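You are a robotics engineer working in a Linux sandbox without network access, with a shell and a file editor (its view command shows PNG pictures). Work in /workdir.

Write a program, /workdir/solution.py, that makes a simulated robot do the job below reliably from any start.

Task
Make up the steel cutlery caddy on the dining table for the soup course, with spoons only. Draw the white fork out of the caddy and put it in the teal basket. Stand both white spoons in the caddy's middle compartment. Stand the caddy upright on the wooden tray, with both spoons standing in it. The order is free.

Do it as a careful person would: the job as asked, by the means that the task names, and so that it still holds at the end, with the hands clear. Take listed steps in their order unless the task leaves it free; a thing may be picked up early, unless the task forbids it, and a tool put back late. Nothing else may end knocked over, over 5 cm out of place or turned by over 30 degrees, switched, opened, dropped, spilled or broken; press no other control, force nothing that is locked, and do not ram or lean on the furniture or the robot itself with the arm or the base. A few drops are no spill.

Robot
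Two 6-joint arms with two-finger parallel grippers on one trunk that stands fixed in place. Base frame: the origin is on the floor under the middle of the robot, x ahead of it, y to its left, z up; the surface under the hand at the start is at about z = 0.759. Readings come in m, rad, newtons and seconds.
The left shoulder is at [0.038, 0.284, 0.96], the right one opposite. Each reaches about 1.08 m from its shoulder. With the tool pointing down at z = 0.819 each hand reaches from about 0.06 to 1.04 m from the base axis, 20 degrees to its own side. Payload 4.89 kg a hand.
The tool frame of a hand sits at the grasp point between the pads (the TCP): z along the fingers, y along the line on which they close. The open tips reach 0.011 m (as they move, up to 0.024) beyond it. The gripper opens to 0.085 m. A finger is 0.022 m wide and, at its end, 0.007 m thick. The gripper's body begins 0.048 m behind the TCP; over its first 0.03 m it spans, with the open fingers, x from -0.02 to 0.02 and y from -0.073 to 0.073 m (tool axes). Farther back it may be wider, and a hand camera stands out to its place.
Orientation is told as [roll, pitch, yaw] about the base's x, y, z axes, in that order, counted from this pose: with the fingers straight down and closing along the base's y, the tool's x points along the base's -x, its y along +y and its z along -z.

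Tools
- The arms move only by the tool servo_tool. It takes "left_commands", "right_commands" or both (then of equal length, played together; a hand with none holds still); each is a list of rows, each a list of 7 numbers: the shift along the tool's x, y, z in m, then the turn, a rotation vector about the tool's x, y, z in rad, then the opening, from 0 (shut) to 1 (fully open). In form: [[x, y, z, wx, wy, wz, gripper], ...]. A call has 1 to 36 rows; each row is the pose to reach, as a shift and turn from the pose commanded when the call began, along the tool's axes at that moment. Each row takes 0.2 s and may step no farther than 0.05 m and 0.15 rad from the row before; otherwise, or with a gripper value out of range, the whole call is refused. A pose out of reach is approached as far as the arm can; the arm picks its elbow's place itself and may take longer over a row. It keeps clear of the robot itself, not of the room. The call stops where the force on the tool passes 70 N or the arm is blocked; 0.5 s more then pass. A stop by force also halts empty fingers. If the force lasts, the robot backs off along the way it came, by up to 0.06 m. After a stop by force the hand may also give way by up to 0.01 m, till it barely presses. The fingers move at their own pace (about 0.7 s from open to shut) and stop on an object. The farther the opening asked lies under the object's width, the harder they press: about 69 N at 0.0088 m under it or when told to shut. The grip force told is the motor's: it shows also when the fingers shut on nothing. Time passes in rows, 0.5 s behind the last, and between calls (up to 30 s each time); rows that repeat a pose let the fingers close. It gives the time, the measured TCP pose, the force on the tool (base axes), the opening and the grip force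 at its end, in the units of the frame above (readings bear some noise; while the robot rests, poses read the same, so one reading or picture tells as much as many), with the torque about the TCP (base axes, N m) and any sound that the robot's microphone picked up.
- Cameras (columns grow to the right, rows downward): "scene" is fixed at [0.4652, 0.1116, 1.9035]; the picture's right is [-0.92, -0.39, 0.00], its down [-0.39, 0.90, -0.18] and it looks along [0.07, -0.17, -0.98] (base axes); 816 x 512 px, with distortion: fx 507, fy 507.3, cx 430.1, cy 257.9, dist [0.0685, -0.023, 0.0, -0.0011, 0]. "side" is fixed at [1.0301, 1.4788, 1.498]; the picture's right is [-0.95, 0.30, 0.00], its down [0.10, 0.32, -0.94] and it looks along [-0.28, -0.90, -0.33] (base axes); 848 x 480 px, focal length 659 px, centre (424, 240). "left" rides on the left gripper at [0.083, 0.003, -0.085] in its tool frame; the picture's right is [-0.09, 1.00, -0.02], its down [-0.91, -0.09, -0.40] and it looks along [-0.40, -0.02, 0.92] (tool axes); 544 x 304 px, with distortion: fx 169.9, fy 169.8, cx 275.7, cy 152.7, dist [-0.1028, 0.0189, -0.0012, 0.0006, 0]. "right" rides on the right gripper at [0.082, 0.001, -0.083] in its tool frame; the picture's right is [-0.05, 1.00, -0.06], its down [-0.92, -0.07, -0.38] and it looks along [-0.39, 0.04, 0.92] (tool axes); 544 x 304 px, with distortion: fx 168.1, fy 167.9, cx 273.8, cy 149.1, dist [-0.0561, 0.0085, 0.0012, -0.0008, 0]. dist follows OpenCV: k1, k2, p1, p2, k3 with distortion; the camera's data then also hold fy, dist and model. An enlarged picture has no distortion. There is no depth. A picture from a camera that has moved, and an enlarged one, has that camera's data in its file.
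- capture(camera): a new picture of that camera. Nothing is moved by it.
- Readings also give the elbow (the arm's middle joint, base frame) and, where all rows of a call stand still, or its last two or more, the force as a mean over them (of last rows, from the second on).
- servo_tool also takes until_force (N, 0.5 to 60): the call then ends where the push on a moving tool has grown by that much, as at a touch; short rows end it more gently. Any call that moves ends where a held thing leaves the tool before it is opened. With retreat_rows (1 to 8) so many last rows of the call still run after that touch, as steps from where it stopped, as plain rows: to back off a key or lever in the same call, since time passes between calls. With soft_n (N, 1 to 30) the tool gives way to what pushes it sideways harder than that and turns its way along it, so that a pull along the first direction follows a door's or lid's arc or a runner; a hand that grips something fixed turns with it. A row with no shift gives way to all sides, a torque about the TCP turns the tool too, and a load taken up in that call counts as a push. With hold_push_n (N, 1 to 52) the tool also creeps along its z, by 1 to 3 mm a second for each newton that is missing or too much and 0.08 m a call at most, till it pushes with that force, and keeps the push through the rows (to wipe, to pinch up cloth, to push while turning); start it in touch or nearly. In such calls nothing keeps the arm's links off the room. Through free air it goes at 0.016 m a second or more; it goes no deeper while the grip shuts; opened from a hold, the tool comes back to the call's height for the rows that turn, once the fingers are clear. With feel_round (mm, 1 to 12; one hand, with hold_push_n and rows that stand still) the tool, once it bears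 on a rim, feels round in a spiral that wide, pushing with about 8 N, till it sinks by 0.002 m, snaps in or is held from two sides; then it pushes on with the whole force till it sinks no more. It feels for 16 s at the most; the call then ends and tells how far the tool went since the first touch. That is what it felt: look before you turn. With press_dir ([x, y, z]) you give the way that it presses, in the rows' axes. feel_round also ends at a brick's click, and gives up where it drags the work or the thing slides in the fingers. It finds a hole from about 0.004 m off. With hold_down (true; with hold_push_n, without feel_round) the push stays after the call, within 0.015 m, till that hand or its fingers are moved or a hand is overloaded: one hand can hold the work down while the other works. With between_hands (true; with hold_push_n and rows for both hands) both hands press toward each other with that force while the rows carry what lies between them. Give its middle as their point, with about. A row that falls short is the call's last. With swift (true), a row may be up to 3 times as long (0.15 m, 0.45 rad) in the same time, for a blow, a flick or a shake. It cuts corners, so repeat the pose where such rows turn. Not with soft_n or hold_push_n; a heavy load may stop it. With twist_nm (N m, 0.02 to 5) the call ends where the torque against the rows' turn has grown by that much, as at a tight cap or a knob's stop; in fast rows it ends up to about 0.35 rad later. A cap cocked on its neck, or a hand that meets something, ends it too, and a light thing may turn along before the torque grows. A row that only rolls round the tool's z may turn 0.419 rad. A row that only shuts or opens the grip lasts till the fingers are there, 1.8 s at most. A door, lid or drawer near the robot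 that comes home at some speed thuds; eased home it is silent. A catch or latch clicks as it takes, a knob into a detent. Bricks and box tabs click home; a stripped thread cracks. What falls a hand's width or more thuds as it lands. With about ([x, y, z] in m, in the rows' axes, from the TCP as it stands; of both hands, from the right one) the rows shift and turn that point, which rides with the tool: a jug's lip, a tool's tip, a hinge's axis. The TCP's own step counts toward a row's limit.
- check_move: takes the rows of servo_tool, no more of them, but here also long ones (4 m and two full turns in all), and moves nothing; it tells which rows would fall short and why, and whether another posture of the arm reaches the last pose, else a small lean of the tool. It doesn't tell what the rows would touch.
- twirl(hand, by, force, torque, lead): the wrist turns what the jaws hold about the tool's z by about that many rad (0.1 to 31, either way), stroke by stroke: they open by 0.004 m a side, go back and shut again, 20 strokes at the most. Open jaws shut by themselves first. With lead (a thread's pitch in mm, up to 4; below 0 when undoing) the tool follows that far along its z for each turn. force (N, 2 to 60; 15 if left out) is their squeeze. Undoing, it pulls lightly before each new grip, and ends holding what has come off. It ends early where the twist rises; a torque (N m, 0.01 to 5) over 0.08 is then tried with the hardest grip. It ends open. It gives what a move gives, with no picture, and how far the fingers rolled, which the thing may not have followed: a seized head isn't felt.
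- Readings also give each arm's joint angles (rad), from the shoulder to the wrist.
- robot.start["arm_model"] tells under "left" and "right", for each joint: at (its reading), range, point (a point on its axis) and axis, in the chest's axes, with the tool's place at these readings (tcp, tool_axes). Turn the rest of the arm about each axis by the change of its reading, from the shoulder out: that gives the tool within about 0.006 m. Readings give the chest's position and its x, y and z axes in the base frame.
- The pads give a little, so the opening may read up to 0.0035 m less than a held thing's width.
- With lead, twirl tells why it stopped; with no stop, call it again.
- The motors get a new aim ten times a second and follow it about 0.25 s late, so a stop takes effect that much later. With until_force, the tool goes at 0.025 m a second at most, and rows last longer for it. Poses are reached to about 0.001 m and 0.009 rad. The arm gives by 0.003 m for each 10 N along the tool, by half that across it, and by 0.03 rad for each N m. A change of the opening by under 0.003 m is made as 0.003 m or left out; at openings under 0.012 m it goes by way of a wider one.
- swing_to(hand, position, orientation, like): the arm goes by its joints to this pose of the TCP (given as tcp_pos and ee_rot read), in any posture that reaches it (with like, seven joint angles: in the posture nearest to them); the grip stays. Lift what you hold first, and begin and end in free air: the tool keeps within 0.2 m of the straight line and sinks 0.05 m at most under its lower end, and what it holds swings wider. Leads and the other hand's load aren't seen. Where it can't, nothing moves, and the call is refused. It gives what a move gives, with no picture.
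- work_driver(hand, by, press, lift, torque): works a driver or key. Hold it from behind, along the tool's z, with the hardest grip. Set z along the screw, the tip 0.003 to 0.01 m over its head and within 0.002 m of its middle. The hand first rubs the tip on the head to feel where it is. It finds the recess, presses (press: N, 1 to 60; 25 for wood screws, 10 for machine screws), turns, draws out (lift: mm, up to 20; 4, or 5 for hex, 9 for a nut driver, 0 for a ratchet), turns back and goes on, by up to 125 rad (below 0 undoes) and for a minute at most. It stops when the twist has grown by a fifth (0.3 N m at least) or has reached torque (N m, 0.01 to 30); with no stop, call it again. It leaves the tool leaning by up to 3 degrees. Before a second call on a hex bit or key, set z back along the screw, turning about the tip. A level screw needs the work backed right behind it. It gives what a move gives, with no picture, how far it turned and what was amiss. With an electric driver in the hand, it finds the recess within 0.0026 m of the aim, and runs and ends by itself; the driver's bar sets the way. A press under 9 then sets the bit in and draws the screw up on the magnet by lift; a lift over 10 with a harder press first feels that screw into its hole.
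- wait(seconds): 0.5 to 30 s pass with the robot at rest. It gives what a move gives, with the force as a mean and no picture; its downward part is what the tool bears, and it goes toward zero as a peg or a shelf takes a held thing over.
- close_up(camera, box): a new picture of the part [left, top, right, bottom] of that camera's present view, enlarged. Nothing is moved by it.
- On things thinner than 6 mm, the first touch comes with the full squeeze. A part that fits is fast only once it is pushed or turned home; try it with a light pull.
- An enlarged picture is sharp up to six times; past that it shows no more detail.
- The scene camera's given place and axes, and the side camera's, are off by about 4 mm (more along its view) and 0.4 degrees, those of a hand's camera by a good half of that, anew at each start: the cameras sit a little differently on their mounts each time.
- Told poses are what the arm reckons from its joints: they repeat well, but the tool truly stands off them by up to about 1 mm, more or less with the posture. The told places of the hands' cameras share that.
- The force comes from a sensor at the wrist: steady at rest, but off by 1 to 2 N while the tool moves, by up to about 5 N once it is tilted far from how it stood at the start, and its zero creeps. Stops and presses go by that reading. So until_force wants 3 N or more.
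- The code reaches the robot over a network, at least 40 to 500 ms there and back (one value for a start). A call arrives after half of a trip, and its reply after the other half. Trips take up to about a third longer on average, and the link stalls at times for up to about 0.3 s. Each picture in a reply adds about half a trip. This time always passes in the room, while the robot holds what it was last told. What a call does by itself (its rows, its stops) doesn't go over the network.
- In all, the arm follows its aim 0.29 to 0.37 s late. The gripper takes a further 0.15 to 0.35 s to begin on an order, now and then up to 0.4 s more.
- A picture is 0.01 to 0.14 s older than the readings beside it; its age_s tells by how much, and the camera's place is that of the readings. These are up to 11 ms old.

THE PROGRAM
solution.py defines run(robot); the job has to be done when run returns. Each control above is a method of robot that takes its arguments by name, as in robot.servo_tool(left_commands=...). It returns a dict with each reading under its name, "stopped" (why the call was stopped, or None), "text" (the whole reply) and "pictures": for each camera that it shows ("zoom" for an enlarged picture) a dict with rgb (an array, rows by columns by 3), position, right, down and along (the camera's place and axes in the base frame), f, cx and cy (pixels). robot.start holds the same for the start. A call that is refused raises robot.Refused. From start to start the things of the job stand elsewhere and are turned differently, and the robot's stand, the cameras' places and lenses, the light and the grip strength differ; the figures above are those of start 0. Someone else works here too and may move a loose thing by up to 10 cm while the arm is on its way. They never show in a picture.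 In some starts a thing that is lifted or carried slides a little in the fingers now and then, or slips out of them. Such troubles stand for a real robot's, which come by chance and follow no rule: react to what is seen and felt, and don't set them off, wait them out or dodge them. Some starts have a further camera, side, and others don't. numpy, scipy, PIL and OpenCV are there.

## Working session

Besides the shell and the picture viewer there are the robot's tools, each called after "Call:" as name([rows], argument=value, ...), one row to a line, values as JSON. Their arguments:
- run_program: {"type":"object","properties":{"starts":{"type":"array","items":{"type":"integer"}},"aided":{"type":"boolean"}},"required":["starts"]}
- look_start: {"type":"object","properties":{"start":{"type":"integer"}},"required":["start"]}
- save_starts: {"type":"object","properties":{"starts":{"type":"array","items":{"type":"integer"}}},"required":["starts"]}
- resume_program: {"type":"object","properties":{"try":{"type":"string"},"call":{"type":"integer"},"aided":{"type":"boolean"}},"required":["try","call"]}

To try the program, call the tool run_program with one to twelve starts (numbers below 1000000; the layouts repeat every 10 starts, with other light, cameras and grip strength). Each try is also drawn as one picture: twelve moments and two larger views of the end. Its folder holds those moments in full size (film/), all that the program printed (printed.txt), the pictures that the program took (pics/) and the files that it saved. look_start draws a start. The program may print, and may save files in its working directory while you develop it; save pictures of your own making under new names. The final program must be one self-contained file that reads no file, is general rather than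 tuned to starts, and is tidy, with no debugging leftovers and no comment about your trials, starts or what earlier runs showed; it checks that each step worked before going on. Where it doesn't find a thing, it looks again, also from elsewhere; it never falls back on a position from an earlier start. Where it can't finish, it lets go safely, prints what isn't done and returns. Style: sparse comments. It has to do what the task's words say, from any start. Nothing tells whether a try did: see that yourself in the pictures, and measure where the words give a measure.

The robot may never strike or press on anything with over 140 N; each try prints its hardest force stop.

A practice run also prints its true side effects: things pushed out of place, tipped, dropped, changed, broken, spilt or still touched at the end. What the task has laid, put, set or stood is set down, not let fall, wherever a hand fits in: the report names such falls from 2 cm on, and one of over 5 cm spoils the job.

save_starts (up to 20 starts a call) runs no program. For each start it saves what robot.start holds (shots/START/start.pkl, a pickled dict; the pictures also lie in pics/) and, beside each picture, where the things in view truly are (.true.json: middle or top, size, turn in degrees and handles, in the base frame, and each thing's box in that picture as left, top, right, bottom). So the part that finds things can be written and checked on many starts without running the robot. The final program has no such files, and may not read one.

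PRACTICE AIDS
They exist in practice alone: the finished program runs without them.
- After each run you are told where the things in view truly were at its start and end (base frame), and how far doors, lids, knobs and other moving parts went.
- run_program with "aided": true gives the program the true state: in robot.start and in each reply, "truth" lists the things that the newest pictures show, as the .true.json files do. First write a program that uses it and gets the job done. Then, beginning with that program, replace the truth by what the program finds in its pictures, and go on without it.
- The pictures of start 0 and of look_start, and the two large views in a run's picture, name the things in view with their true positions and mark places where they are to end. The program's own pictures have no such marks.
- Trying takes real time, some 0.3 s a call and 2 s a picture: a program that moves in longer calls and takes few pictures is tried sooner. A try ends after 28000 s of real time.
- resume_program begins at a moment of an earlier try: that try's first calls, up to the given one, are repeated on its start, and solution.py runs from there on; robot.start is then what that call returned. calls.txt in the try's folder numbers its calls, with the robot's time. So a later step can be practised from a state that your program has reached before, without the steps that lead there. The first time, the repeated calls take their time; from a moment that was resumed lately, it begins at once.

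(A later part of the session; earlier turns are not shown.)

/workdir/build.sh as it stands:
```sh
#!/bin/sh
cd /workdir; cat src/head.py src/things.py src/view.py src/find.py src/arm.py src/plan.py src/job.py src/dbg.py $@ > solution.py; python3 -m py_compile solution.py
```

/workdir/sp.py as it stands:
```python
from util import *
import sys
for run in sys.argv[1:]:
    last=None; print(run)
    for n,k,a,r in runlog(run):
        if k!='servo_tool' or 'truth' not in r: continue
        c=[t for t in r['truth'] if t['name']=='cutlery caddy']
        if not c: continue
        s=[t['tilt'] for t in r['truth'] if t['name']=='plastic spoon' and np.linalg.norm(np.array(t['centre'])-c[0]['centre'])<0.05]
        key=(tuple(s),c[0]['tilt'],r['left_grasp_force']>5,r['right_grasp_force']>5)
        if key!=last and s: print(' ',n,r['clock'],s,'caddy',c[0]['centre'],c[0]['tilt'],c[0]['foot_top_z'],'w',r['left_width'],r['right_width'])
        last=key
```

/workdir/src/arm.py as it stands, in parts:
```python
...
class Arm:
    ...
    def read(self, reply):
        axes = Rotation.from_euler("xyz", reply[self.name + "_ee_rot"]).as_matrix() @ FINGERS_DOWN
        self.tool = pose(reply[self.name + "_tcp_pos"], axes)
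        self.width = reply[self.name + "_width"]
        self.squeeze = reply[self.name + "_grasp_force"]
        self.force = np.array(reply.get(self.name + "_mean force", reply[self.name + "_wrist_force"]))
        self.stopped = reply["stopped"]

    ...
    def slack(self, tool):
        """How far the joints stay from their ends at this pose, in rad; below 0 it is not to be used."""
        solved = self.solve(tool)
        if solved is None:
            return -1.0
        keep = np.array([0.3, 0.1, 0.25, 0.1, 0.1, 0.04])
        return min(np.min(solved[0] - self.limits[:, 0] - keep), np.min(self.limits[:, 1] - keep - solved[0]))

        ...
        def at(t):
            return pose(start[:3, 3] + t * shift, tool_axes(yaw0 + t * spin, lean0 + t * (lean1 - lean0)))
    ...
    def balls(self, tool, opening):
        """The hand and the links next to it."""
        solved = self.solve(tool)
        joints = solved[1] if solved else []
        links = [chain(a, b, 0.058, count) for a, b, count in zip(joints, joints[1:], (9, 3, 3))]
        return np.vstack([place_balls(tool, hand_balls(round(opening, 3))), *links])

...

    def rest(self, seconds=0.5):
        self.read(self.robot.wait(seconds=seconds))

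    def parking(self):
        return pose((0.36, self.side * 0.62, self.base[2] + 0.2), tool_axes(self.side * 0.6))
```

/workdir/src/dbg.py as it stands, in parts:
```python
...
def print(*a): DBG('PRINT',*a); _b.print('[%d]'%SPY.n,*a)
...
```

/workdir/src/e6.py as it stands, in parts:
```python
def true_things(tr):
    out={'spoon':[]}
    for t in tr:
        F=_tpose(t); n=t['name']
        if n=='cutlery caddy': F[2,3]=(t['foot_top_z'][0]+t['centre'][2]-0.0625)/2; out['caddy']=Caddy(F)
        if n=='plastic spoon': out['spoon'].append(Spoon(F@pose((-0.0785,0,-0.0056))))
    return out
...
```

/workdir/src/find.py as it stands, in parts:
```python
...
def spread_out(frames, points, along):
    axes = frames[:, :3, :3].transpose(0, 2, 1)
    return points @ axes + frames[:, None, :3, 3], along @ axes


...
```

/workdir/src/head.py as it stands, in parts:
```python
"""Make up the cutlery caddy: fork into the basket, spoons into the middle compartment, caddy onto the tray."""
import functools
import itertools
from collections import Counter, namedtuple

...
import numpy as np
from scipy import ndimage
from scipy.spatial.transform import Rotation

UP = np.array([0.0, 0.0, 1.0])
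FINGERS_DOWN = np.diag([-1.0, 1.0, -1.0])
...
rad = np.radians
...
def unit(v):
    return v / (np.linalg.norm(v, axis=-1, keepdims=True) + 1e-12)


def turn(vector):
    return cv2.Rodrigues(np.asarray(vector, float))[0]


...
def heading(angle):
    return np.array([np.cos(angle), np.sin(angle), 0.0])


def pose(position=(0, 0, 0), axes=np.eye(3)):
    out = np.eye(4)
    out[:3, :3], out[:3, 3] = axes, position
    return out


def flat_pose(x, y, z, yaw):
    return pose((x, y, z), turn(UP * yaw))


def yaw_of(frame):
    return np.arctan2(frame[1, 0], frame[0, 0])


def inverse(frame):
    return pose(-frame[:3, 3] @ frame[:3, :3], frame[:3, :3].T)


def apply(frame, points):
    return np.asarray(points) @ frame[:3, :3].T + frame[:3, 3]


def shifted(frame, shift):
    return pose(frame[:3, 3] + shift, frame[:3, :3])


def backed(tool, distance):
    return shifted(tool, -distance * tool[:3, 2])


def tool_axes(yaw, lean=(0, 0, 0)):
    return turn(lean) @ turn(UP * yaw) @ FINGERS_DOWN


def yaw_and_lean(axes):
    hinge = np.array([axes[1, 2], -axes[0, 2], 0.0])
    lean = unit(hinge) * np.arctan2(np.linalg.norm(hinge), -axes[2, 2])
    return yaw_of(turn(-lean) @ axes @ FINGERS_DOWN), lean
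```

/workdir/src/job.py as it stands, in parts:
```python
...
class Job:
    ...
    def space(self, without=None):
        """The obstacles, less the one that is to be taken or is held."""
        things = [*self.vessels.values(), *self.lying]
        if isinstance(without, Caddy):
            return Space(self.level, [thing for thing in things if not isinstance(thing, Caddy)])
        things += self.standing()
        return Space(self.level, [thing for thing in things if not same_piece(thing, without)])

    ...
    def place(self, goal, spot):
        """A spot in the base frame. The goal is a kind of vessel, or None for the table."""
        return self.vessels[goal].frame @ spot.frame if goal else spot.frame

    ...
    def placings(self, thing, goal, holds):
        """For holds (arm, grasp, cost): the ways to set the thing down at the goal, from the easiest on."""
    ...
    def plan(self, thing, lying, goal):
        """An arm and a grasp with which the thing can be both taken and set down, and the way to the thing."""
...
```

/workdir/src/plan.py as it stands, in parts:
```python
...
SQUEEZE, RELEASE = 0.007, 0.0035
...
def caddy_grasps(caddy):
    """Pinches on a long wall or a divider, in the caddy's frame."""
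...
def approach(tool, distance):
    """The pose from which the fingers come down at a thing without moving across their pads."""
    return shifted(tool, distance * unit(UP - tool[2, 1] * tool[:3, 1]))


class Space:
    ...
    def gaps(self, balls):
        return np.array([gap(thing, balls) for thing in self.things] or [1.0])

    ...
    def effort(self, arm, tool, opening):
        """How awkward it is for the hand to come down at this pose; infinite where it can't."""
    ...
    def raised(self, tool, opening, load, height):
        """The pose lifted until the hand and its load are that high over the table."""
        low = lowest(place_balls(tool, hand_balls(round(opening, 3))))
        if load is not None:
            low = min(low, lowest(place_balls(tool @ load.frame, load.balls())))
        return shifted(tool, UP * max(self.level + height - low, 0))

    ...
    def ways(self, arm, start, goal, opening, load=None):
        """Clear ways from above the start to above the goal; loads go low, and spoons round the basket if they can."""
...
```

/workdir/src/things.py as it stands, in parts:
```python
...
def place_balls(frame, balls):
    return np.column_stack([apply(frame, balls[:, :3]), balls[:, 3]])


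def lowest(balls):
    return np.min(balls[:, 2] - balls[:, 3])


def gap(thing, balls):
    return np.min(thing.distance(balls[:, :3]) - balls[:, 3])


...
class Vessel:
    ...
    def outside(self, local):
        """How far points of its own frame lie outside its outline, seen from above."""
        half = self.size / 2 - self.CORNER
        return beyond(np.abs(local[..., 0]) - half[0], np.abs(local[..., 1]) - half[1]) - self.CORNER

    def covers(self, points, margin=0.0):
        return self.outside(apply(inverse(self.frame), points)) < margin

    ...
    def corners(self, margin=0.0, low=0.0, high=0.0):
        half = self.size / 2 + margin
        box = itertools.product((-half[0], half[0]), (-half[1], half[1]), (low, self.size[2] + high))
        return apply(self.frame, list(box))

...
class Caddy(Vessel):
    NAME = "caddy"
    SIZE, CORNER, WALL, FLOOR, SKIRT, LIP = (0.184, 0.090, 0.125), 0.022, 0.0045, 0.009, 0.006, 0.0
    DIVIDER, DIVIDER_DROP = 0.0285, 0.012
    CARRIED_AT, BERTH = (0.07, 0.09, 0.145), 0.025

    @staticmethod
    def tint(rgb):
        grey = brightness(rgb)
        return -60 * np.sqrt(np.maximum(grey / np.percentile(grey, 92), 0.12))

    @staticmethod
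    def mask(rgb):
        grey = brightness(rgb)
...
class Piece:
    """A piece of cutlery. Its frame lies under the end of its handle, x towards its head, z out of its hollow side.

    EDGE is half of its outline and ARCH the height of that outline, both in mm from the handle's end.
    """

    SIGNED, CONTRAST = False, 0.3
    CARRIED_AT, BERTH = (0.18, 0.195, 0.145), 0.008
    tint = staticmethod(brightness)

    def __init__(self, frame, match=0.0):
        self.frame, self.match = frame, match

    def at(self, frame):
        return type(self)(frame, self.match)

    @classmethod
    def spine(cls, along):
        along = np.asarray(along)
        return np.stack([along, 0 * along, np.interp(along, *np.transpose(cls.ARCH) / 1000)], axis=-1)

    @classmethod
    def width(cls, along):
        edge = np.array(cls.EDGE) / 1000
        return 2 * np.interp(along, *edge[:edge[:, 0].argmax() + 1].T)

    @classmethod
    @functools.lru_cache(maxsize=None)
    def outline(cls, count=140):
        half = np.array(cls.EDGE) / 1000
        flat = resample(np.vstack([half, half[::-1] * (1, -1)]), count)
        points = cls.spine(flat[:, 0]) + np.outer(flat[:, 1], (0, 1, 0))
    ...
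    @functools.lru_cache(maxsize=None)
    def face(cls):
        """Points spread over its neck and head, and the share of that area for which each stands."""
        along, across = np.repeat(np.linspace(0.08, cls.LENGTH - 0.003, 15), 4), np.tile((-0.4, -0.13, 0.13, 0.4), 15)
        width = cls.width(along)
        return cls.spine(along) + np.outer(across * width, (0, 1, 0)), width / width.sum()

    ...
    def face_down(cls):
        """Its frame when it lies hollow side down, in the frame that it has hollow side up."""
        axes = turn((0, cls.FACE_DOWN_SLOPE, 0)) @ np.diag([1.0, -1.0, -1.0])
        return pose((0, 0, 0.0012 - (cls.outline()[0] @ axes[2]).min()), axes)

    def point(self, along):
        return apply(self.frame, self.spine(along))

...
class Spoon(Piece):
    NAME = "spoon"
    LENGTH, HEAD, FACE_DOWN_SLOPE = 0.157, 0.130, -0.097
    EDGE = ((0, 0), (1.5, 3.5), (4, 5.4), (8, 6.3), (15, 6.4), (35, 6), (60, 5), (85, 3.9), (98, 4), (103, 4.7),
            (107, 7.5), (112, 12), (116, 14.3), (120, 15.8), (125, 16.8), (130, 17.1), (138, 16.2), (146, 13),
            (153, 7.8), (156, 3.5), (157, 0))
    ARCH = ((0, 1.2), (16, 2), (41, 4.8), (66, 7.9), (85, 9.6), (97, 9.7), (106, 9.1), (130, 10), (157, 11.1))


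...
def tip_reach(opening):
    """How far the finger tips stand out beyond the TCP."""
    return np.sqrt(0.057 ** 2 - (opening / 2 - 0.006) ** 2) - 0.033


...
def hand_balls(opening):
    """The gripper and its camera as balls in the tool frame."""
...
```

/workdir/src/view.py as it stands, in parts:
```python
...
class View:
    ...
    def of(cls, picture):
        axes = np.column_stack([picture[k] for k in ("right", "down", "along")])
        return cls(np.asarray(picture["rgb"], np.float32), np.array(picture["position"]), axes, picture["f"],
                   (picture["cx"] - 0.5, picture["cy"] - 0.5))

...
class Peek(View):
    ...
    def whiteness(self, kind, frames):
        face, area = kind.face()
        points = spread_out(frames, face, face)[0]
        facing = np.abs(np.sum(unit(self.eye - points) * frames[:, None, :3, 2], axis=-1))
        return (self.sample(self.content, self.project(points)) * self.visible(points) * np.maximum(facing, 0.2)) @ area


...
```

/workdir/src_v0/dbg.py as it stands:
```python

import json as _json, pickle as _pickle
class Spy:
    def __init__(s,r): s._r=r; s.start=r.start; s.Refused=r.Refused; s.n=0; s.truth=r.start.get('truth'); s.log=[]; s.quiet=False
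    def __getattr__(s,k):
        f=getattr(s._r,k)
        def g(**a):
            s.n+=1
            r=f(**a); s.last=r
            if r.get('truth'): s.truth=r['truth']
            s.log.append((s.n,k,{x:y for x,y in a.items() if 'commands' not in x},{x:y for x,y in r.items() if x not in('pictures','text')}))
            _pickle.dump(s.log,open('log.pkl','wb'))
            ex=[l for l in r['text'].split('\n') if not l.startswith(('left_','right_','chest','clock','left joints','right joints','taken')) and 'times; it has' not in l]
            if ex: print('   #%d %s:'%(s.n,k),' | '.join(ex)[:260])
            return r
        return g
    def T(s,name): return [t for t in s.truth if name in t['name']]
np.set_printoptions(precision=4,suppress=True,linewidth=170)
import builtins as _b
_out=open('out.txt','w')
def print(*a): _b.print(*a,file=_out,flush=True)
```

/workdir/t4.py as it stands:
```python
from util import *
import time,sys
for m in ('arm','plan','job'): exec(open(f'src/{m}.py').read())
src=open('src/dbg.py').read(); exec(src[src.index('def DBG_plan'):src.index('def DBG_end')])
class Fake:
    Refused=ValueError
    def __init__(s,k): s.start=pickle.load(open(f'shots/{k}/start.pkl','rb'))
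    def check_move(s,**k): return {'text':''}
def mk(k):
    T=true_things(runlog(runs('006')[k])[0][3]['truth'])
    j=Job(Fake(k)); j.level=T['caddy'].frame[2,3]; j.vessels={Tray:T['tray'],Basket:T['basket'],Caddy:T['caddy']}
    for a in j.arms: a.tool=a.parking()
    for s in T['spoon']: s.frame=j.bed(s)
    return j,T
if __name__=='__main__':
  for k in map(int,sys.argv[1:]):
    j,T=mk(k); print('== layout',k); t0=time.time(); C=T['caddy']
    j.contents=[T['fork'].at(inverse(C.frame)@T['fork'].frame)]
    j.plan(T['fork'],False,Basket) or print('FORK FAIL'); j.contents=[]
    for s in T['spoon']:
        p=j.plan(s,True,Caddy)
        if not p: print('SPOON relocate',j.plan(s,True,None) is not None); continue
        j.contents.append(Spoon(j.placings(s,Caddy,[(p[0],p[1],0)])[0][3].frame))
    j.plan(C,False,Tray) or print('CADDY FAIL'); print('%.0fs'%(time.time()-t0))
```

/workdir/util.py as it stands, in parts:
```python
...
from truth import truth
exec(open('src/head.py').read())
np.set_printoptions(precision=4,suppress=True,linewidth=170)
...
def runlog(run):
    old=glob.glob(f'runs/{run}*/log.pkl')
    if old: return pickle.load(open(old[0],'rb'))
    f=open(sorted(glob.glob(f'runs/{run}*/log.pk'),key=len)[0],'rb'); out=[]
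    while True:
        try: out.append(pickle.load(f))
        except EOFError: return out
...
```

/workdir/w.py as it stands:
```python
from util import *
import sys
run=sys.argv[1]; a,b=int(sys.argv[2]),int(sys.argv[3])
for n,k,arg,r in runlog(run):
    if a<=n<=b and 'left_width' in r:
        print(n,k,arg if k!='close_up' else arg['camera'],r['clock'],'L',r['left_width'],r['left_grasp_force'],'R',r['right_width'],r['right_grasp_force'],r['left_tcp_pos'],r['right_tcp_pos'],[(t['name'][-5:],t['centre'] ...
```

```bash
cd /workdir && python3 w.py 010_start36 60 70 spoon | cut -c1-300; python3 w.py 010_start33 100 108 spoon | cut -c1-300; python3 sp.py 010_start3{0,2,3,4,5,6}
```

```text
61 servo_tool {} 119.3 L 0.0852 0.0 R 0.0848 0.0 [0.359, 0.6193, 1.16] [0.3614, -0.6213, 1.1596] [('spoon', [0.756, 0.093, 0.773], -149.0, 0), ('spoon', [0.495, 0.227, 0.773], 65.0, 0)]
63 servo_tool {} 123.2 L 0.0504 0.1 R 0.0848 0.2 [0.5196, 0.2794, 0.9798] [0.3614, -0.6211, 1.1595] [('spoon', [0.756, 0.093, 0.773], -149.0, 0), ('spoon', [0.495, 0.227, 0.773], 65.0, 0)]
65 servo_tool {'until_force': 4.0} 130.8 L 0.0504 0.2 R 0.0848 0.0 [0.5175, 0.2794, 0.8375] [0.3616, -0.621, 1.1595] [('spoon', [0.756, 0.093, 0.773], -149.0, 0), ('spoon', [0.495, 0.227, 0.773], 65.0, 0)]
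67 servo_tool {'until_force': 4.0} 134.5 L 0.0504 0.1 R 0.0848 0.2 [0.5181, 0.2785, 0.7927] [0.3616, -0.6211, 1.1595] [('spoon', [0.756, 0.093, 0.773], -149.0, 0), ('spoon', [0.479, 0.145, 0.773], 66.0, 0)]
68 servo_tool {} 136.8 L 0.0276 0.7 R 0.0848 0.1 [0.5184, 0.2788, 0.7936] [0.3615, -0.6211, 1.1595] [('spoon', [0.756, 0.093, 0.773], -149.0, 0), ('spoon', [0.479, 0.145, 0.773], 66.0, 0)]
69 servo_tool {} 139.0 L 0.0504 0.0 R 0.0848 0.1 [0.5185, 0.2789, 0.7926] [0.3615, -0.6211, 1.1595] [('spoon', [0.756, 0.093, 0.773], -149.0, 0), ('spoon', [0.479, 0.145, 0.773], 66.0, 0)]
70 servo_tool {} 141.3 L 0.0504 0.0 R 0.0848 0.0 [0.5176, 0.2784, 0.8321] [0.3616, -0.6211, 1.1595] [('spoon', [0.756, 0.093, 0.773], -149.0, 0), ('spoon', [0.479, 0.145, 0.773], 66.0, 0)]
100 servo_tool {} 214.1 L 0.0853 0.1 R 0.0853 0.1 [0.6106, -0.109, 0.9726] [0.3575, -0.6204, 1.1578] [('spoon', [0.564, -0.16, 0.761], 169.0, 0), ('spoon', [0.743, 0.175, 0.837], -10.0, 61)]
103 servo_tool {} 220.7 L 0.0504 0.0 R 0.0853 0.2 [0.5589, -0.1294, 0.9663] [0.3577, -0.6202, 1.1578] [('spoon', [0.564, -0.16, 0.761], 169.0, 0), ('spoon', [0.743, 0.175, 0.837], -10.0, 61)]
104 servo_tool {} 225.8 L 0.0504 0.1 R 0.0853 0.1 [0.5071, -0.1509, 0.9656] [0.3576, -0.6202, 1.1579] [('spoon', [0.564, -0.16, 0.761], 169.0, 0), ('spoon', [0.743, 0.175, 0.837], -10.0, 61)]
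106 servo_tool {'until_force': 4.0} 233.5 L 0.0504 0.1 R 0.0853 0.1 [0.5089, -0.1493, 0.8252] [0.3577, -0.6202, 1.1579] [('spoon', [0.475, -0.163, 0.761], 169.0, 0), ('spoon', [0.743, 0.175, 0.837], -10.0, 61)]
108 servo_tool {} 236.4 L 0.0504 0.1 R 0.0853 0.0 [0.5083, -0.1488, 0.8653] [0.3577, -0.6202, 1.1579] [('spoon', [0.47, -0.163, 0.761], 169.0, 0), ('spoon', [0.743, 0.175, 0.837], -10.0, 61)]
010_start30
  81 196.2 [73] caddy [0.595, 0.029, 0.822] 0 [0.759, 0.884] w 0.034 0.0853
  82 198.3 [74] caddy [0.595, 0.029, 0.822] 0 [0.759, 0.884] w 0.0381 0.0853
  115 269.9 [74] caddy [0.595, 0.029, 0.822] 0 [0.759, 0.884] w 0.0343 0.0853
  126 300.1 [73, 74] caddy [0.596, 0.03, 0.822] 0 [0.759, 0.884] w 0.0343 0.0853
  127 302.3 [74, 74] caddy [0.596, 0.03, 0.822] 0 [0.759, 0.884] w 0.0381 0.0853
  150 358.4 [74, 74] caddy [0.596, 0.03, 0.822] 0 [0.759, 0.884] w 0.0041 0.0853
  155 368.6 [73, 74] caddy [0.864, 0.034, 0.892] 0 [0.829, 0.955] w 0.0041 0.0853
  158 373.3 [74, 74] caddy [0.862, 0.034, 0.856] 0 [0.793, 0.919] w 0.0041 0.0853
  161 381.1 [74, 74] caddy [0.863, 0.034, 0.83] 0 [0.768, 0.893] w 0.0139 0.0853
010_start32
  79 161.9 [74] caddy [0.748, -0.19, 0.825] 0 [0.762, 0.887] w 0.0343 0.0853
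  80 164.1 [74] caddy [0.748, -0.19, 0.825] 0 [0.762, 0.887] w 0.0383 0.0853
  106 221.0 [74] caddy [0.748, -0.19, 0.825] 0 [0.762, 0.887] w 0.0383 0.0343
  116 244.6 [73, 74] caddy [0.748, -0.19, 0.825] 0 [0.762, 0.887] w 0.0383 0.0343
  117 246.9 [74, 74] caddy [0.748, -0.19, 0.825] 0 [0.762, 0.887] w 0.0383 0.0383
010_start33
  82 180.8 [73] caddy [0.736, 0.177, 0.818] 0 [0.756, 0.881] w 0.034 0.0853
  83 182.7 [61] caddy [0.736, 0.177, 0.818] 0 [0.756, 0.881] w 0.0377 0.0853
  138 306.5 [61] caddy [0.736, 0.177, 0.818] 0 [0.756, 0.881] w 0.0344 0.0853
  150 335.4 [101, 61] caddy [0.736, 0.177, 0.818] 0 [0.755, 0.88] w 0.034 0.0853
  151 337.5 [113, 61] caddy [0.736, 0.177, 0.818] 0 [0.756, 0.881] w 0.0377 0.0853
  175 389.4 [113, 61] caddy [0.736, 0.177, 0.818] 0 [0.756, 0.881] w 0.0853 0.0041
  176 391.9 [114, 61] caddy [0.736, 0.176, 0.857] 0 [0.794, 0.92] w 0.0853 0.0041
  177 392.8 [56, 62] caddy [0.736, 0.155, 0.818] 0 [0.756, 0.881] w 0.0853 0.0
  178 395.1 [55, 62] caddy [0.736, 0.155, 0.818] 0 [0.756, 0.881] w 0.0853 0.0
  196 437.7 [55, 62] caddy [0.736, 0.155, 0.818] 0 [0.756, 0.881] w 0.0853 0.0181
  201 447.9 [55, 60] caddy [0.736, 0.155, 0.818] 0 [0.756, 0.881] w 0.0853 0.0041
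  202 450.1 [54, 60] caddy [0.735, 0.155, 0.858] 0 [0.795, 0.921] w 0.0853 0.0041
  203 452.2 [54, 61] caddy [0.735, 0.155, 0.88] 1 [0.816, 0.943] w 0.0853 0.0041
  207 460.5 [58, 60] caddy [0.974, -0.184, 0.879] 3 [0.814, 0.944] w 0.0853 0.0041
  210 464.2 [55, 60] caddy [0.974, -0.187, 0.853] 0 [0.79, 0.916] w 0.0853 0.0041
  213 471.1 [55, 60] caddy [0.973, -0.188, 0.827] 0 [0.764, 0.889] w 0.0853 0.014
010_start34
  85 180.7 [73] caddy [0.671, -0.105, 0.825] 0 [0.763, 0.888] w 0.0852 0.0336
  86 182.7 [74] caddy [0.671, -0.105, 0.825] 0 [0.763, 0.888] w 0.0852 0.0372
  114 246.9 [74] caddy [0.671, -0.105, 0.825] 0 [0.763, 0.888] w 0.0343 0.0852
  125 272.3 [73, 74] caddy [0.671, -0.105, 0.825] 0 [0.763, 0.888] w 0.0341 0.0852
  126 274.8 [74, 74] caddy [0.671, -0.105, 0.825] 0 [0.763, 0.888] w 0.0377 0.0852
  149 328.2 [74, 74] caddy [0.671, -0.105, 0.825] 0 [0.763, 0.888] w 0.0377 0.0041
  155 338.8 [74, 74] caddy [0.888, -0.076, 0.898] 2 [0.833, 0.962] w 0.0377 0.0041
  160 348.0 [74, 74] caddy [0.888, -0.076, 0.835] 1 [0.772, 0.899] w 0.0377 0.0041
  161 350.2 [74, 74] caddy [0.888, -0.076, 0.834] 0 [0.772, 0.897] w 0.0377 0.0139
010_start35
  75 132.4 [74] caddy [0.669, -0.225, 0.818] 0 [0.755, 0.88] w 0.0853 0.0344
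  76 134.3 [73] caddy [0.669, -0.225, 0.818] 0 [0.755, 0.88] w 0.0853 0.0381
  105 188.5 [73] caddy [0.669, -0.225, 0.818] 0 [0.755, 0.88] w 0.0853 0.0344
  113 205.6 [73, 73] caddy [0.669, -0.225, 0.818] 0 [0.755, 0.88] w 0.0853 0.0344
  116 211.2 [62, 63] caddy [0.669, -0.225, 0.818] 0 [0.755, 0.88] w 0.0853 0.0381
  616 951.2 [62, 63] caddy [0.669, -0.225, 0.818] 0 [0.755, 0.88] w 0.0853 0.004
  627 969.4 [62, 63] caddy [1.017, -0.283, 0.826] 0 [0.764, 0.889] w 0.0853 0.0139
010_start36
  106 214.2 [73] caddy [0.692, -0.103, 0.83] 0 [0.768, 0.893] w 0.0345 0.0848
  107 216.4 [74] caddy [0.692, -0.103, 0.83] 0 [0.768, 0.893] w 0.038 0.0848
  135 275.9 [74] caddy [0.692, -0.103, 0.83] 0 [0.768, 0.893] w 0.0345 0.0848
  144 297.5 [75, 74] caddy [0.692, -0.103, 0.83] 0 [0.768, 0.893] w 0.0345 0.0848
  147 304.1 [62, 65] caddy [0.692, -0.103, 0.83] 0 [0.768, 0.893] w 0.038 0.0848
  171 353.9 [62, 65] caddy [0.692, -0.102, 0.83] 0 [0.768, 0.893] w 0.0029 0.0848
  172 356.1 [61, 64] caddy [0.693, -0.103, 0.87] 1 [0.806, 0.933] w 0.0029 0.0848
  173 357.8 [61, 65] caddy [0.693, -0.102, 0.9] 0 [0.837, 0.964] w 0.0029 0.0848
  176 365.2 [61, 64] caddy [0.97, 0.089, 0.901] 1 [0.837, 0.965] w 0.0029 0.0848
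  181 373.6 [62, 65] caddy [0.97, 0.089, 0.84] 0 [0.777, 0.903] w 0.0029 0.0848
  182 375.6 [62, 65] caddy [0.97, 0.089, 0.84] 0 [0.777, 0.902] w 0.014 0.0848
```

```bash
cd /workdir && cat > t6.py <<'E'
from t4 import *
j,T=mk(2); C=T['caddy']
tr=[r for n,k,a,r in runlog('010_start32') if n==133][0]['truth']
S=true_things(tr)['spoon']; j.contents=[s.at(inverse(C.frame)@s.frame) for s in S]
print([(s.point(.13),s.point(0)) for s in j.contents])
sp=j.space()
for g in caddy_grasps(C):
    e=[max(sp.effort(a,C.frame@g.tool,o) for o in (g.opening,g.width+RELEASE)) for a in j.arms]
    if abs(g.tool[2,2])>0.99 or np.isfinite(e).any(): print(g.tool[:3,3],g.tool[:3,2],np.round(e,2),sp.gaps(j.arms[1].balls(C.frame@g.tool,g.opening)))
print(j.plan(C,False,Tray) is not None)
E
python3 t6.py
```

```text
[(array([-0.0315, -0.    ,  0.1375]), array([-0.0041,  0.0009,  0.0101])), (array([0.033 , 0.001 , 0.1375]), array([0.0056, 0.002 , 0.0101]))]
[0.     0.0427 0.117 ] [ 0.  0. -1.] [ inf 0.86] [0.1114 0.2814 0.0067 0.0152 0.0166]
[0.     0.0427 0.117 ] [-0.2588  0.     -0.9659] [ inf 0.92] [0.1153 0.2947 0.0067 0.02   0.0083]
[0.     0.0427 0.117 ] [ 0.2588  0.     -0.9659] [0.98 0.94] [0.1087 0.2408 0.0067 0.0069 0.02  ]
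[0.     0.0427 0.117 ] [ 0.  0. -1.] [ inf 0.89] [0.1114 0.2894 0.0067 0.0152 0.0166]
[0.     0.0427 0.117 ] [ 0.2588 -0.     -0.9659] [1.31 0.97] [0.1087 0.2408 0.0067 0.0069 0.02  ]
[0.     0.0427 0.117 ] [-0.2588  0.     -0.9659] [ inf 0.96] [0.1153 0.2947 0.0067 0.02   0.0083]
[0.047  0.0427 0.117 ] [ 0.  0. -1.] [inf inf] [ 0.0758  0.2903  0.006   0.0462 -0.007 ]
[0.047  0.0427 0.117 ] [ 0.  0. -1.] [inf inf] [ 0.0758  0.2903  0.006   0.0559 -0.007 ]
[-0.047   0.0427  0.117 ] [ 0.  0. -1.] [inf inf] [ 0.1513  0.2417  0.006  -0.007   0.0561]
[-0.047   0.0427  0.117 ] [ 0.2588  0.     -0.9659] [1.15 1.14] [0.148  0.2127 0.0011 0.0028 0.0562]
[-0.047   0.0427  0.117 ] [ 0.  0. -1.] [inf inf] [ 0.1513  0.271   0.006  -0.007   0.0456]
[-0.047   0.0427  0.117 ] [ 0.2588 -0.     -0.9659] [1.49 1.16] [0.148  0.2127 0.0011 0.0028 0.0562]
[ 0.     -0.0427  0.117 ] [ 0.  0. -1.] [ inf 0.87] [0.139  0.257  0.0067 0.0147 0.0161]
[ 0.     -0.0427  0.117 ] [-0.2588  0.     -0.9659] [ inf 0.91] [0.1432 0.2891 0.0067 0.0205 0.0087]
[ 0.     -0.0427  0.117 ] [ 0.2588  0.     -0.9659] [1.13 0.94] [0.1359 0.2221 0.0067 0.0073 0.0221]
[ 0.     -0.0427  0.117 ] [ 0.  0. -1.] [ inf 0.93] [0.139  0.2836 0.0067 0.0147 0.0161]
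[ 0.     -0.0427  0.117 ] [ 0.2588 -0.     -0.9659] [1.13 0.99] [0.1359 0.2221 0.0067 0.0073 0.0221]
[ 0.     -0.0427  0.117 ] [-0.2588  0.     -0.9659] [ inf 0.99] [0.1356 0.3106 0.0067 0.0205 0.0087]
[ 0.047  -0.0427  0.117 ] [ 0.  0. -1.] [inf inf] [ 0.1     0.2995  0.006   0.0459 -0.007 ]
[ 0.047  -0.0427  0.117 ] [ 0.  0. -1.] [inf inf] [ 0.1     0.3001  0.006   0.0556 -0.007 ]
[-0.047  -0.0427  0.117 ] [ 0.  0. -1.] [inf inf] [ 0.1802  0.2155  0.006  -0.007   0.057 ]
[-0.047  -0.0427  0.117 ] [ 0.2588  0.     -0.9659] [1.1  1.08] [0.1767 0.1853 0.0011 0.0033 0.0573]
[-0.047  -0.0427  0.117 ] [ 0.  0. -1.] [inf inf] [ 0.1802  0.2495  0.006  -0.007   0.0466]
[-0.047  -0.0427  0.117 ] [ 0.2588 -0.     -0.9659] [1.26 1.12] [0.1767 0.1959 0.0011 0.0033 0.0573]
[0.0285 0.     0.112 ] [ 0.  0. -1.] [inf inf] [ 0.0961  0.2922  0.0075  0.0081 -0.0031]
[0.0285 0.     0.112 ] [ 0.  0. -1.] [inf inf] [ 0.0961  0.2922  0.0075  0.0081 -0.0031]
[0.0285 0.014  0.112 ] [ 0.  0. -1.] [inf inf] [ 0.092   0.2909  0.0075  0.0076 -0.0037]
[0.0285 0.014  0.112 ] [ 0.  0. -1.] [inf inf] [ 0.092   0.2909  0.0075  0.0076 -0.0037]
[ 0.0285 -0.014   0.112 ] [ 0.  0. -1.] [inf inf] [ 0.1003  0.2921  0.0075  0.0073 -0.0028]
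[ 0.0285 -0.014   0.112 ] [ 0.  0. -1.] [inf inf] [ 0.1003  0.2921  0.0075  0.0073 -0.0028]
[-0.0285  0.      0.112 ] [ 0.  0. -1.] [inf inf] [ 0.143   0.2642  0.0075 -0.003   0.0094]
[-0.0285  0.      0.112 ] [ 0.  0. -1.] [inf inf] [ 0.143   0.2642  0.0075 -0.003   0.0094]
[-0.0285  0.014   0.112 ] [ 0.  0. -1.] [inf inf] [ 0.1384  0.268   0.0075 -0.002   0.0086]
[-0.0285  0.014   0.112 ] [ 0.  0. -1.] [inf inf] [ 0.1384  0.268   0.0075 -0.002   0.0086]
[-0.0285 -0.014   0.112 ] [ 0.  0. -1.] [inf inf] [ 0.1476  0.2605  0.0075 -0.0023  0.0088]
[-0.0285 -0.014   0.112 ] [ 0.  0. -1.] [inf inf] [ 0.1476  0.2605  0.0075 -0.0023  0.0088]
plan 4.58 right pad [-43.  43. 101.] open 0.018 lean 15 -> 15 slack 1.05 0.26 spot [ 10. -28.   9.] yaw 150 elev 0
True
```

```bash
cd /workdir && cat >> t6.py <<'E'
around, space = j.space(), j.space(C)
holds = [(arm, g, g.cost + max(around.effort(arm, C.frame @ g.tool, o) for o in (g.opening, g.width + RELEASE))) for arm in j.arms for g in caddy_grasps(C)]
P=j.placings(C,Tray,[h for h in holds if np.isfinite(h[2])])
for cost,arm,g,spot in P[:12]:
    take,put=C.frame@g.tool,j.place(Tray,spot)@g.tool
    there=next(around.ways(arm,arm.tool,approach(take,0.045),g.opening),None)
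    load=C.at(inverse(g.tool))
    on=next(space.ways(arm,take,put,g.width,load),None)
    line=arm.line(take,put)[0]
    print('%.2f'%cost,arm.name,g.tool[:3,3],there is not None,on is not None,[(round(arm.slack(t),2),space.gaps(place_balls(t@load.frame,load.balls())).round(3).tolist()) for t in [space.raised(line(u),g.width,load,0.09) for u in (0,.5,1)]])
E
python3 t6.py | tail -12
```

```text
[-0.0285  0.      0.112 ] [ 0.  0. -1.] [inf inf] [ 0.143   0.2642  0.0075 -0.003   0.0094]
[-0.0285  0.      0.112 ] [ 0.  0. -1.] [inf inf] [ 0.143   0.2642  0.0075 -0.003   0.0094]
[-0.0285  0.014   0.112 ] [ 0.  0. -1.] [inf inf] [ 0.1384  0.268   0.0075 -0.002   0.0086]
[-0.0285  0.014   0.112 ] [ 0.  0. -1.] [inf inf] [ 0.1384  0.268   0.0075 -0.002   0.0086]
[-0.0285 -0.014   0.112 ] [ 0.  0. -1.] [inf inf] [ 0.1476  0.2605  0.0075 -0.0023  0.0088]
[-0.0285 -0.014   0.112 ] [ 0.  0. -1.] [inf inf] [ 0.1476  0.2605  0.0075 -0.0023  0.0088]
plan 4.58 right pad [-43.  43. 101.] open 0.018 lean 15 -> 15 slack 1.05 0.26 spot [ 10. -28.   9.] yaw 150 elev 0
True
4.58 right [-0.047   0.0427  0.117 ] True True [(np.float64(1.14), [0.06, 0.254]), (np.float64(0.77), [0.052, 0.381]), (np.float64(0.05), [0.059, 0.515])]
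4.94 right [-0.047   0.0427  0.117 ] True True [(np.float64(0.5), [0.06, 0.254]), (np.float64(0.7), [0.096, 0.296]), (np.float64(0.05), [0.059, 0.515])]
5.03 right [-0.047   0.0427  0.117 ] True True [(np.float64(1.14), [0.06, 0.254]), (np.float64(0.78), [0.052, 0.374]), (np.float64(0.11), [0.054, 0.504])]
5.29 right [-0.047   0.0427  0.117 ] True True [(np.float64(0.5), [0.06, 0.254]), (np.float64(0.72), [0.102, 0.278]), (np.float64(0.11), [0.054, 0.504])]
```

```bash
cd /workdir && cp -r src src_v1 && python3 - <<'E'
import re
def sub(f,a,b,n=1):
    s=open(f).read(); assert s.count(a)>=1,(f,a); open(f,'w').write(s.replace(a,b) if n==0 else s.replace(a,b,n))
sub('src/head.py','import functools\n','import functools\nimport heapq\n')
sub('src/head.py','from scipy import ndimage\n','')
sub('src/head.py','return turn(lean) @ turn(UP * yaw) @ FINGERS_DOWN','return turn(UP * yaw) @ turn(lean) @ FINGERS_DOWN')
sub('src/head.py','''    return yaw_of(turn(-lean) @ axes @ FINGERS_DOWN), lean
''','''    yaw = yaw_of(turn(-lean) @ axes @ FINGERS_DOWN)
    return yaw, lean @ turn(UP * yaw)
''')
sub('src/things.py','0.157, 0.130, -0.097','0.157, 0.130, -0.02')
sub('src/things.py','''    CARRIED_AT, BERTH = (0.07, 0.09, 0.145), 0.025
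''','''    BERTH = 0.025
''')
sub('src/things.py','''    CARRIED_AT, BERTH = (0.18, 0.195, 0.145), 0.008
''','''    BERTH = 0.008
''')
sub('src/things.py','''    def point(self, along):''','''    @classmethod
    def faces(cls):
        return np.eye(4), cls.face_down()

    def lying_face(self):
        return self.faces()[int(self.frame[2, 2] < 0)]

    def point(self, along):''')
sub('src/things.py','''    def face(cls):
        """Points spread''','''    def surface(cls):
        """Points spread''')
sub('src/view.py','''        face, area = kind.face()
        points = spread_out(frames, face, face)[0]''','''        surface, area = kind.surface()
        points = spread_out(frames, surface, surface)[0]''')
sub('src/things.py','''    @classmethod
    def balls(cls):
        keel''','''    @classmethod
    @functools.lru_cache(maxsize=None)
    def balls(cls):
        keel''')
sub('src/arm.py','''    def rest(self, seconds=0.5):
        self.read(self.robot.wait(seconds=seconds))

''','')
E
cat > src/plan.py <<'E'


# ---------------------------------------------------------------- grasps, places and ways

Grasp = namedtuple("Grasp", "tool width opening cost")
Spot = namedtuple("Spot", "frame cost")
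SQUEEZE, RELEASE, STANDOFF = 0.0055, 0.004, 0.05
OVER_ALL = 0.19
CARRIED_AT = {None: (0.03, 0.08, 0.145), Basket: (0.14, 0.18), Caddy: (0.14, 0.18), Tray: (0.07, 0.09, 0.145)}


def pinch(piece, face, along, tilt, bite=None):
    """A pinch by the edges in the piece's frame, and the width that it takes.

    The hand tilts towards the head, its camera on the handle's side. The pads end at the given place along the piece
    and reach past it by the bite, or down to the table.
    """
    spine = apply(face, piece.spine(along))
    width = round(piece.width(along - np.array([0, 0.007, 0.014])).max() + 0.001, 4)
    depth = (spine[2] if bite is None else bite) / np.cos(tilt)
    axes = turn((0, tilt, 0)) @ FINGERS_DOWN
    return inverse(face) @ pose(spine - axes @ (-0.011, 0, tip_reach(width) - depth), axes), width


def piece_grasps(piece, lying):
    """Pinches for carrying it head up. The waist is best: there the squeeze can't drive it out of the fingers."""
    grasps = []
    faces, bites = ([piece.lying_face()], [None]) if lying else (piece.faces(), (0.012, 0.009, 0.006))
    for (along, cost), face, tilt, bite in itertools.product({0.095: 0.0, 0.1: 0.3, 0.14: 4.0}.items(), faces,
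                                                             rad(np.arange(0, 57 if lying else 71, 7)), bites):
        tool, width = pinch(piece, face, along, tilt, bite)
        cost += 0 if lying else 150 * (bites[0] - bite)
        grasps += [Grasp(tool, width, width + 0.015, cost), Grasp(tool, width, width + 0.008, cost + 0.4)]
    return grasps


def makeshift_grasps(piece):
    """Pinches anywhere on a lying piece, good enough to move it just above the table."""
    grasps = []
    places = {0.095: 0.0, 0.075: 0.2, 0.05: 0.6, 0.03: 1.0, 0.015: 1.5, 0.14: 1.5}
    for (along, cost), tilt, flip in itertools.product(places.items(), rad([0, 20, 40]), (0, np.pi)):
        tool, width = pinch(piece, piece.lying_face(), along, tilt)
        if piece.frame[2, 2] < 0:
            cost = 20 * abs(along - 0.06)
        grasps.append(Grasp(tool @ pose(axes=turn(UP * flip)), width, width + 0.015, cost + tilt + flip / 5))
    return grasps


def caddy_grasps(caddy):
    """Pinches on a long wall or a divider, in the caddy's frame."""
    wall, top = (caddy.size[1] - caddy.WALL) / 2, caddy.size[2]
    places = [((x, side * wall, top - 0.008), 0, 0.004) for side in (1, -1) for x in (0, 0.047, -0.047)]
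    places += [((side * caddy.DIVIDER, y, top - 0.013), 90, 0.003) for side in (1, -1) for y in (0, 0.014, -0.014)]
    return [Grasp(pose(place, tool_axes(rad(yaw + flip)) @ turn((0, lean, 0))), width, 0.018,
                  20 * np.hypot(*place[:2]) + 15 * abs(np.dot(place, heading(rad(yaw)))) + yaw / 200 + abs(lean))
            for place, yaw, width in places for flip in (0, 180) for lean in rad([0, 15, -15, 30, -30])]


def caddy_spots(caddy, spoon):
    """Frames of a spoon with its handle on the middle compartment's floor and its bowl against a side, or nearly.

    The dividers are the better sides: between them it stays steep even if its handle slides.
    """
    walls, balls, spots = caddy.at(np.eye(4)), spoon.balls(), []
    for yaw, aside, face in itertools.product((0, 90, 180, 270), (-0.018, -0.008, 0.0, 0.008, 0.018), spoon.faces()):
        foot = flat_pose(0, 0, caddy.FLOOR, rad(yaw)) @ pose((-0.022, aside, 0))
        stances = {steeper: pose(axes=turn((0, -rad(73 + steeper), 0))) @ face for steeper in (0, 3, 6, 9)}
        while gap(walls, place_balls(foot @ stances[0], balls)) > 0.001:
            foot = foot @ pose((0.0005, 0, 0))
        for steeper, stance in stances.items():
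            frame = shifted(foot @ stance, -lowest(place_balls(stance, balls)) * UP)
            spots.append(Spot(frame, 1.5 * bool(yaw % 180) + 0.12 * steeper + 30 * abs(aside)))
    return spots


def basket_spots(basket, fork):
    """Frames of a fork along the basket with its handle on the floor; the flatter, the better."""
    balls, spots = fork.balls(), []
    for yaw, slope, x, face in itertools.product((0, np.pi), rad(np.arange(11, 33)), (-0.008, 0.008), fork.faces()):
        frame = flat_pose(x, 0, 0, yaw) @ pose(axes=turn((0, -slope, 0))) @ pose((-fork.LENGTH / 2, 0, 0)) @ face
        frame[2, 3] += basket.FLOOR - lowest(place_balls(frame, balls))
        spots.append(Spot(frame, 12 * slope))
    return spots


def tray_spots(tray, caddy):
    """Frames of the caddy well inside the tray's rim; the nearer its middle, the better."""
    rim, spots = caddy.rim(24), []
    for x, y, yaw in itertools.product(np.linspace(-0.14, 0.14, 9), np.linspace(-0.072, 0.072, 7), range(0, 360, 30)):
        frame = flat_pose(x, y, tray.FLOOR, rad(yaw))
        room = -tray.outside(apply(frame, rim)).max() - tray.WALL
        if room > 0.016:
            spots.append(Spot(frame, 4 * np.hypot(x, y) + 0.015 / room))
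    return spots


def table_spots(space, piece, bed, wanted):
    """Frames of a piece lying between the other things, and so on the table, where one of the wanted holds gets at it."""
    vessels = [thing for thing in space.things if isinstance(thing, Vessel)]
    marks = [apply(bed, [(0.02, 0, 0), (0.11, 0, 0)])] + [v.corners(-0.1 * isinstance(v, Tray)) for v in vessels]
    hull = cv2.convexHull(np.vstack(marks)[:, :2].astype(np.float32))
    spots, steps = [], np.arange(-0.32, 0.33, 0.04)
    for x, y, yaw in itertools.product(steps, steps, rad(np.arange(-180, 180, 30))):
        frame = bed @ flat_pose(0.08 + x, y, 0, yaw) @ pose((-0.08, 0, 0))
        frame[2, 3] = space.level
        line = apply(frame, np.linspace((0, 0, 0), (piece.LENGTH, 0, 0), 5))
        inside = min(cv2.pointPolygonTest(hull, tuple(point[:2]), True) for point in line[::3])
        if inside > -0.01 and not any(vessel.covers(line, 0.04).any() for vessel in vessels):
            frame = frame @ piece.lying_face()
            effort = min(cost + space.effort(arm, frame @ grasp.tool, 0.06) for arm, grasp, cost in wanted)
            spots.append(Spot(frame, 3 * effort + 3 * np.hypot(x, y) + 15 * max(0.45 - line[-1, 0], 0)
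                              + 15 * max(0.06 - inside, 0)))
    return sorted((spot for spot in spots if np.isfinite(spot.cost)), key=lambda spot: spot.cost)[:80]


def carried(load, start, goal):
    """Both poses with the lean in which the load is carried: the one in which a piece hangs more steeply."""
    steeper = start if (start @ load.frame)[2, 0] > (goal @ load.frame)[2, 0] + 0.2 else goal
    lean = yaw_and_lean(steeper[:3, :3])[1]
    return [pose(tool[:3, 3], tool_axes(yaw_and_lean(tool[:3, :3])[0], lean)) for tool in (start, goal)]


def cheapest_first(options, further_cost):
    """The options (cost, ...) in the order of their whole cost, which is worked out only as far as needed."""
    priced = []
    for number, (cost, *option) in enumerate(sorted(options, key=lambda option: option[0])):
        while priced and priced[0][0] <= cost:
            yield heapq.heappop(priced)[::2]
        cost += further_cost(*option)
        if np.isfinite(cost):
            heapq.heappush(priced, (cost, number, option))
    yield from (entry[::2] for entry in sorted(priced))


class Space:
    """The table and the things on it that an arm has to keep clear of."""

    def __init__(self, level, things):
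        self.level, self.things = level, things

    def gaps(self, balls):
        return np.array([gap(thing, balls) for thing in self.things] or [1.0])

    def tightness(self, balls):
        gaps = self.gaps(balls)
        return np.sum(0.003 / (0.002 + gaps)) if gaps.min() > 0 else np.inf

    def effort(self, arm, tool, opening):
        """How awkward it is for the hand to get to this pose and away again; infinite where it can't."""
        lean = np.arccos(np.clip(-tool[2, 2], -1, 1))
        if lean > rad(62) or arm.slack(tool) < 0:
            return np.inf
        slack = min(arm.slack(tool), arm.slack(shifted(backed(tool, STANDOFF), 0.05 * UP)))
        balls = arm.balls(tool, opening)
        tightness = self.tightness(balls)
        if slack < 0 or np.isinf(tightness) or lowest(balls) < self.level - 0.003:
            return np.inf
        near = balls[balls[:, 2] - balls[:, 3] < self.level + OVER_ALL]
        swept = [near + (*step * way, 0) for way in (UP, -tool[:3, 2]) for step in (0.012, 0.028, STANDOFF)]
        if self.gaps(np.vstack(swept)).min() < 0:
            return np.inf
        return tightness + 0.5 * np.exp(-slack / 0.15) + 0.35 * lean ** 4

    def raised(self, tool, opening, load, height):
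        """The pose lifted until the hand and its load are that high over the table."""
        low = lowest(place_balls(tool, hand_balls(round(opening, 3))))
        if load is not None:
            low = min(low, lowest(place_balls(tool @ load.frame, load.balls())))
        return shifted(tool, UP * max(self.level + height - low, 0))

    def passable(self, arm, tool, opening, load):
        if arm.slack(tool) < -0.02 or self.gaps(arm.balls(tool, opening)).min() < 0.01:
            return False
        return load is None or self.gaps(place_balls(tool @ load.frame, load.balls())).min() > load.BERTH

    def ways(self, arm, start, goal, opening, load=None, heights=(OVER_ALL, 0.15)):
        """Clear ways from above the start to above the goal; loads go low, and spoons round the basket if they can."""
        line, distance, angle = arm.line(*((start, goal) if load is None else carried(load, start, goal)))
        steps = np.linspace(0, 1, 2 + int(max(distance / 0.04, angle / 0.25)))
        aside = unit(np.cross(goal[:3, 3] - start[:3, 3], UP)) * min(distance, 0.3)
        shunned = [thing for thing in self.things if isinstance(thing, Basket) and isinstance(load, Spoon)]
        last_resorts = []
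        for height, bulge in itertools.product(heights, (0, 0.2, -0.2, 0.4, -0.4, 0.7, -0.7)):
            way = [self.raised(shifted(line(t), aside * bulge * np.sin(np.pi * t)), opening, load, height) for t in steps]
            if all(self.passable(arm, tool, opening, load) for tool in way[:0:-1]):
                risky = any(thing.covers(tool[:3, 3], 0.02) for thing in shunned for tool in way[2:-2])
                if risky or (load is not None and abs(bulge) > 0.5):
                    last_resorts.append(way)
                else:
                    yield way
        yield from last_resorts
E
```

```text
(no output)
```

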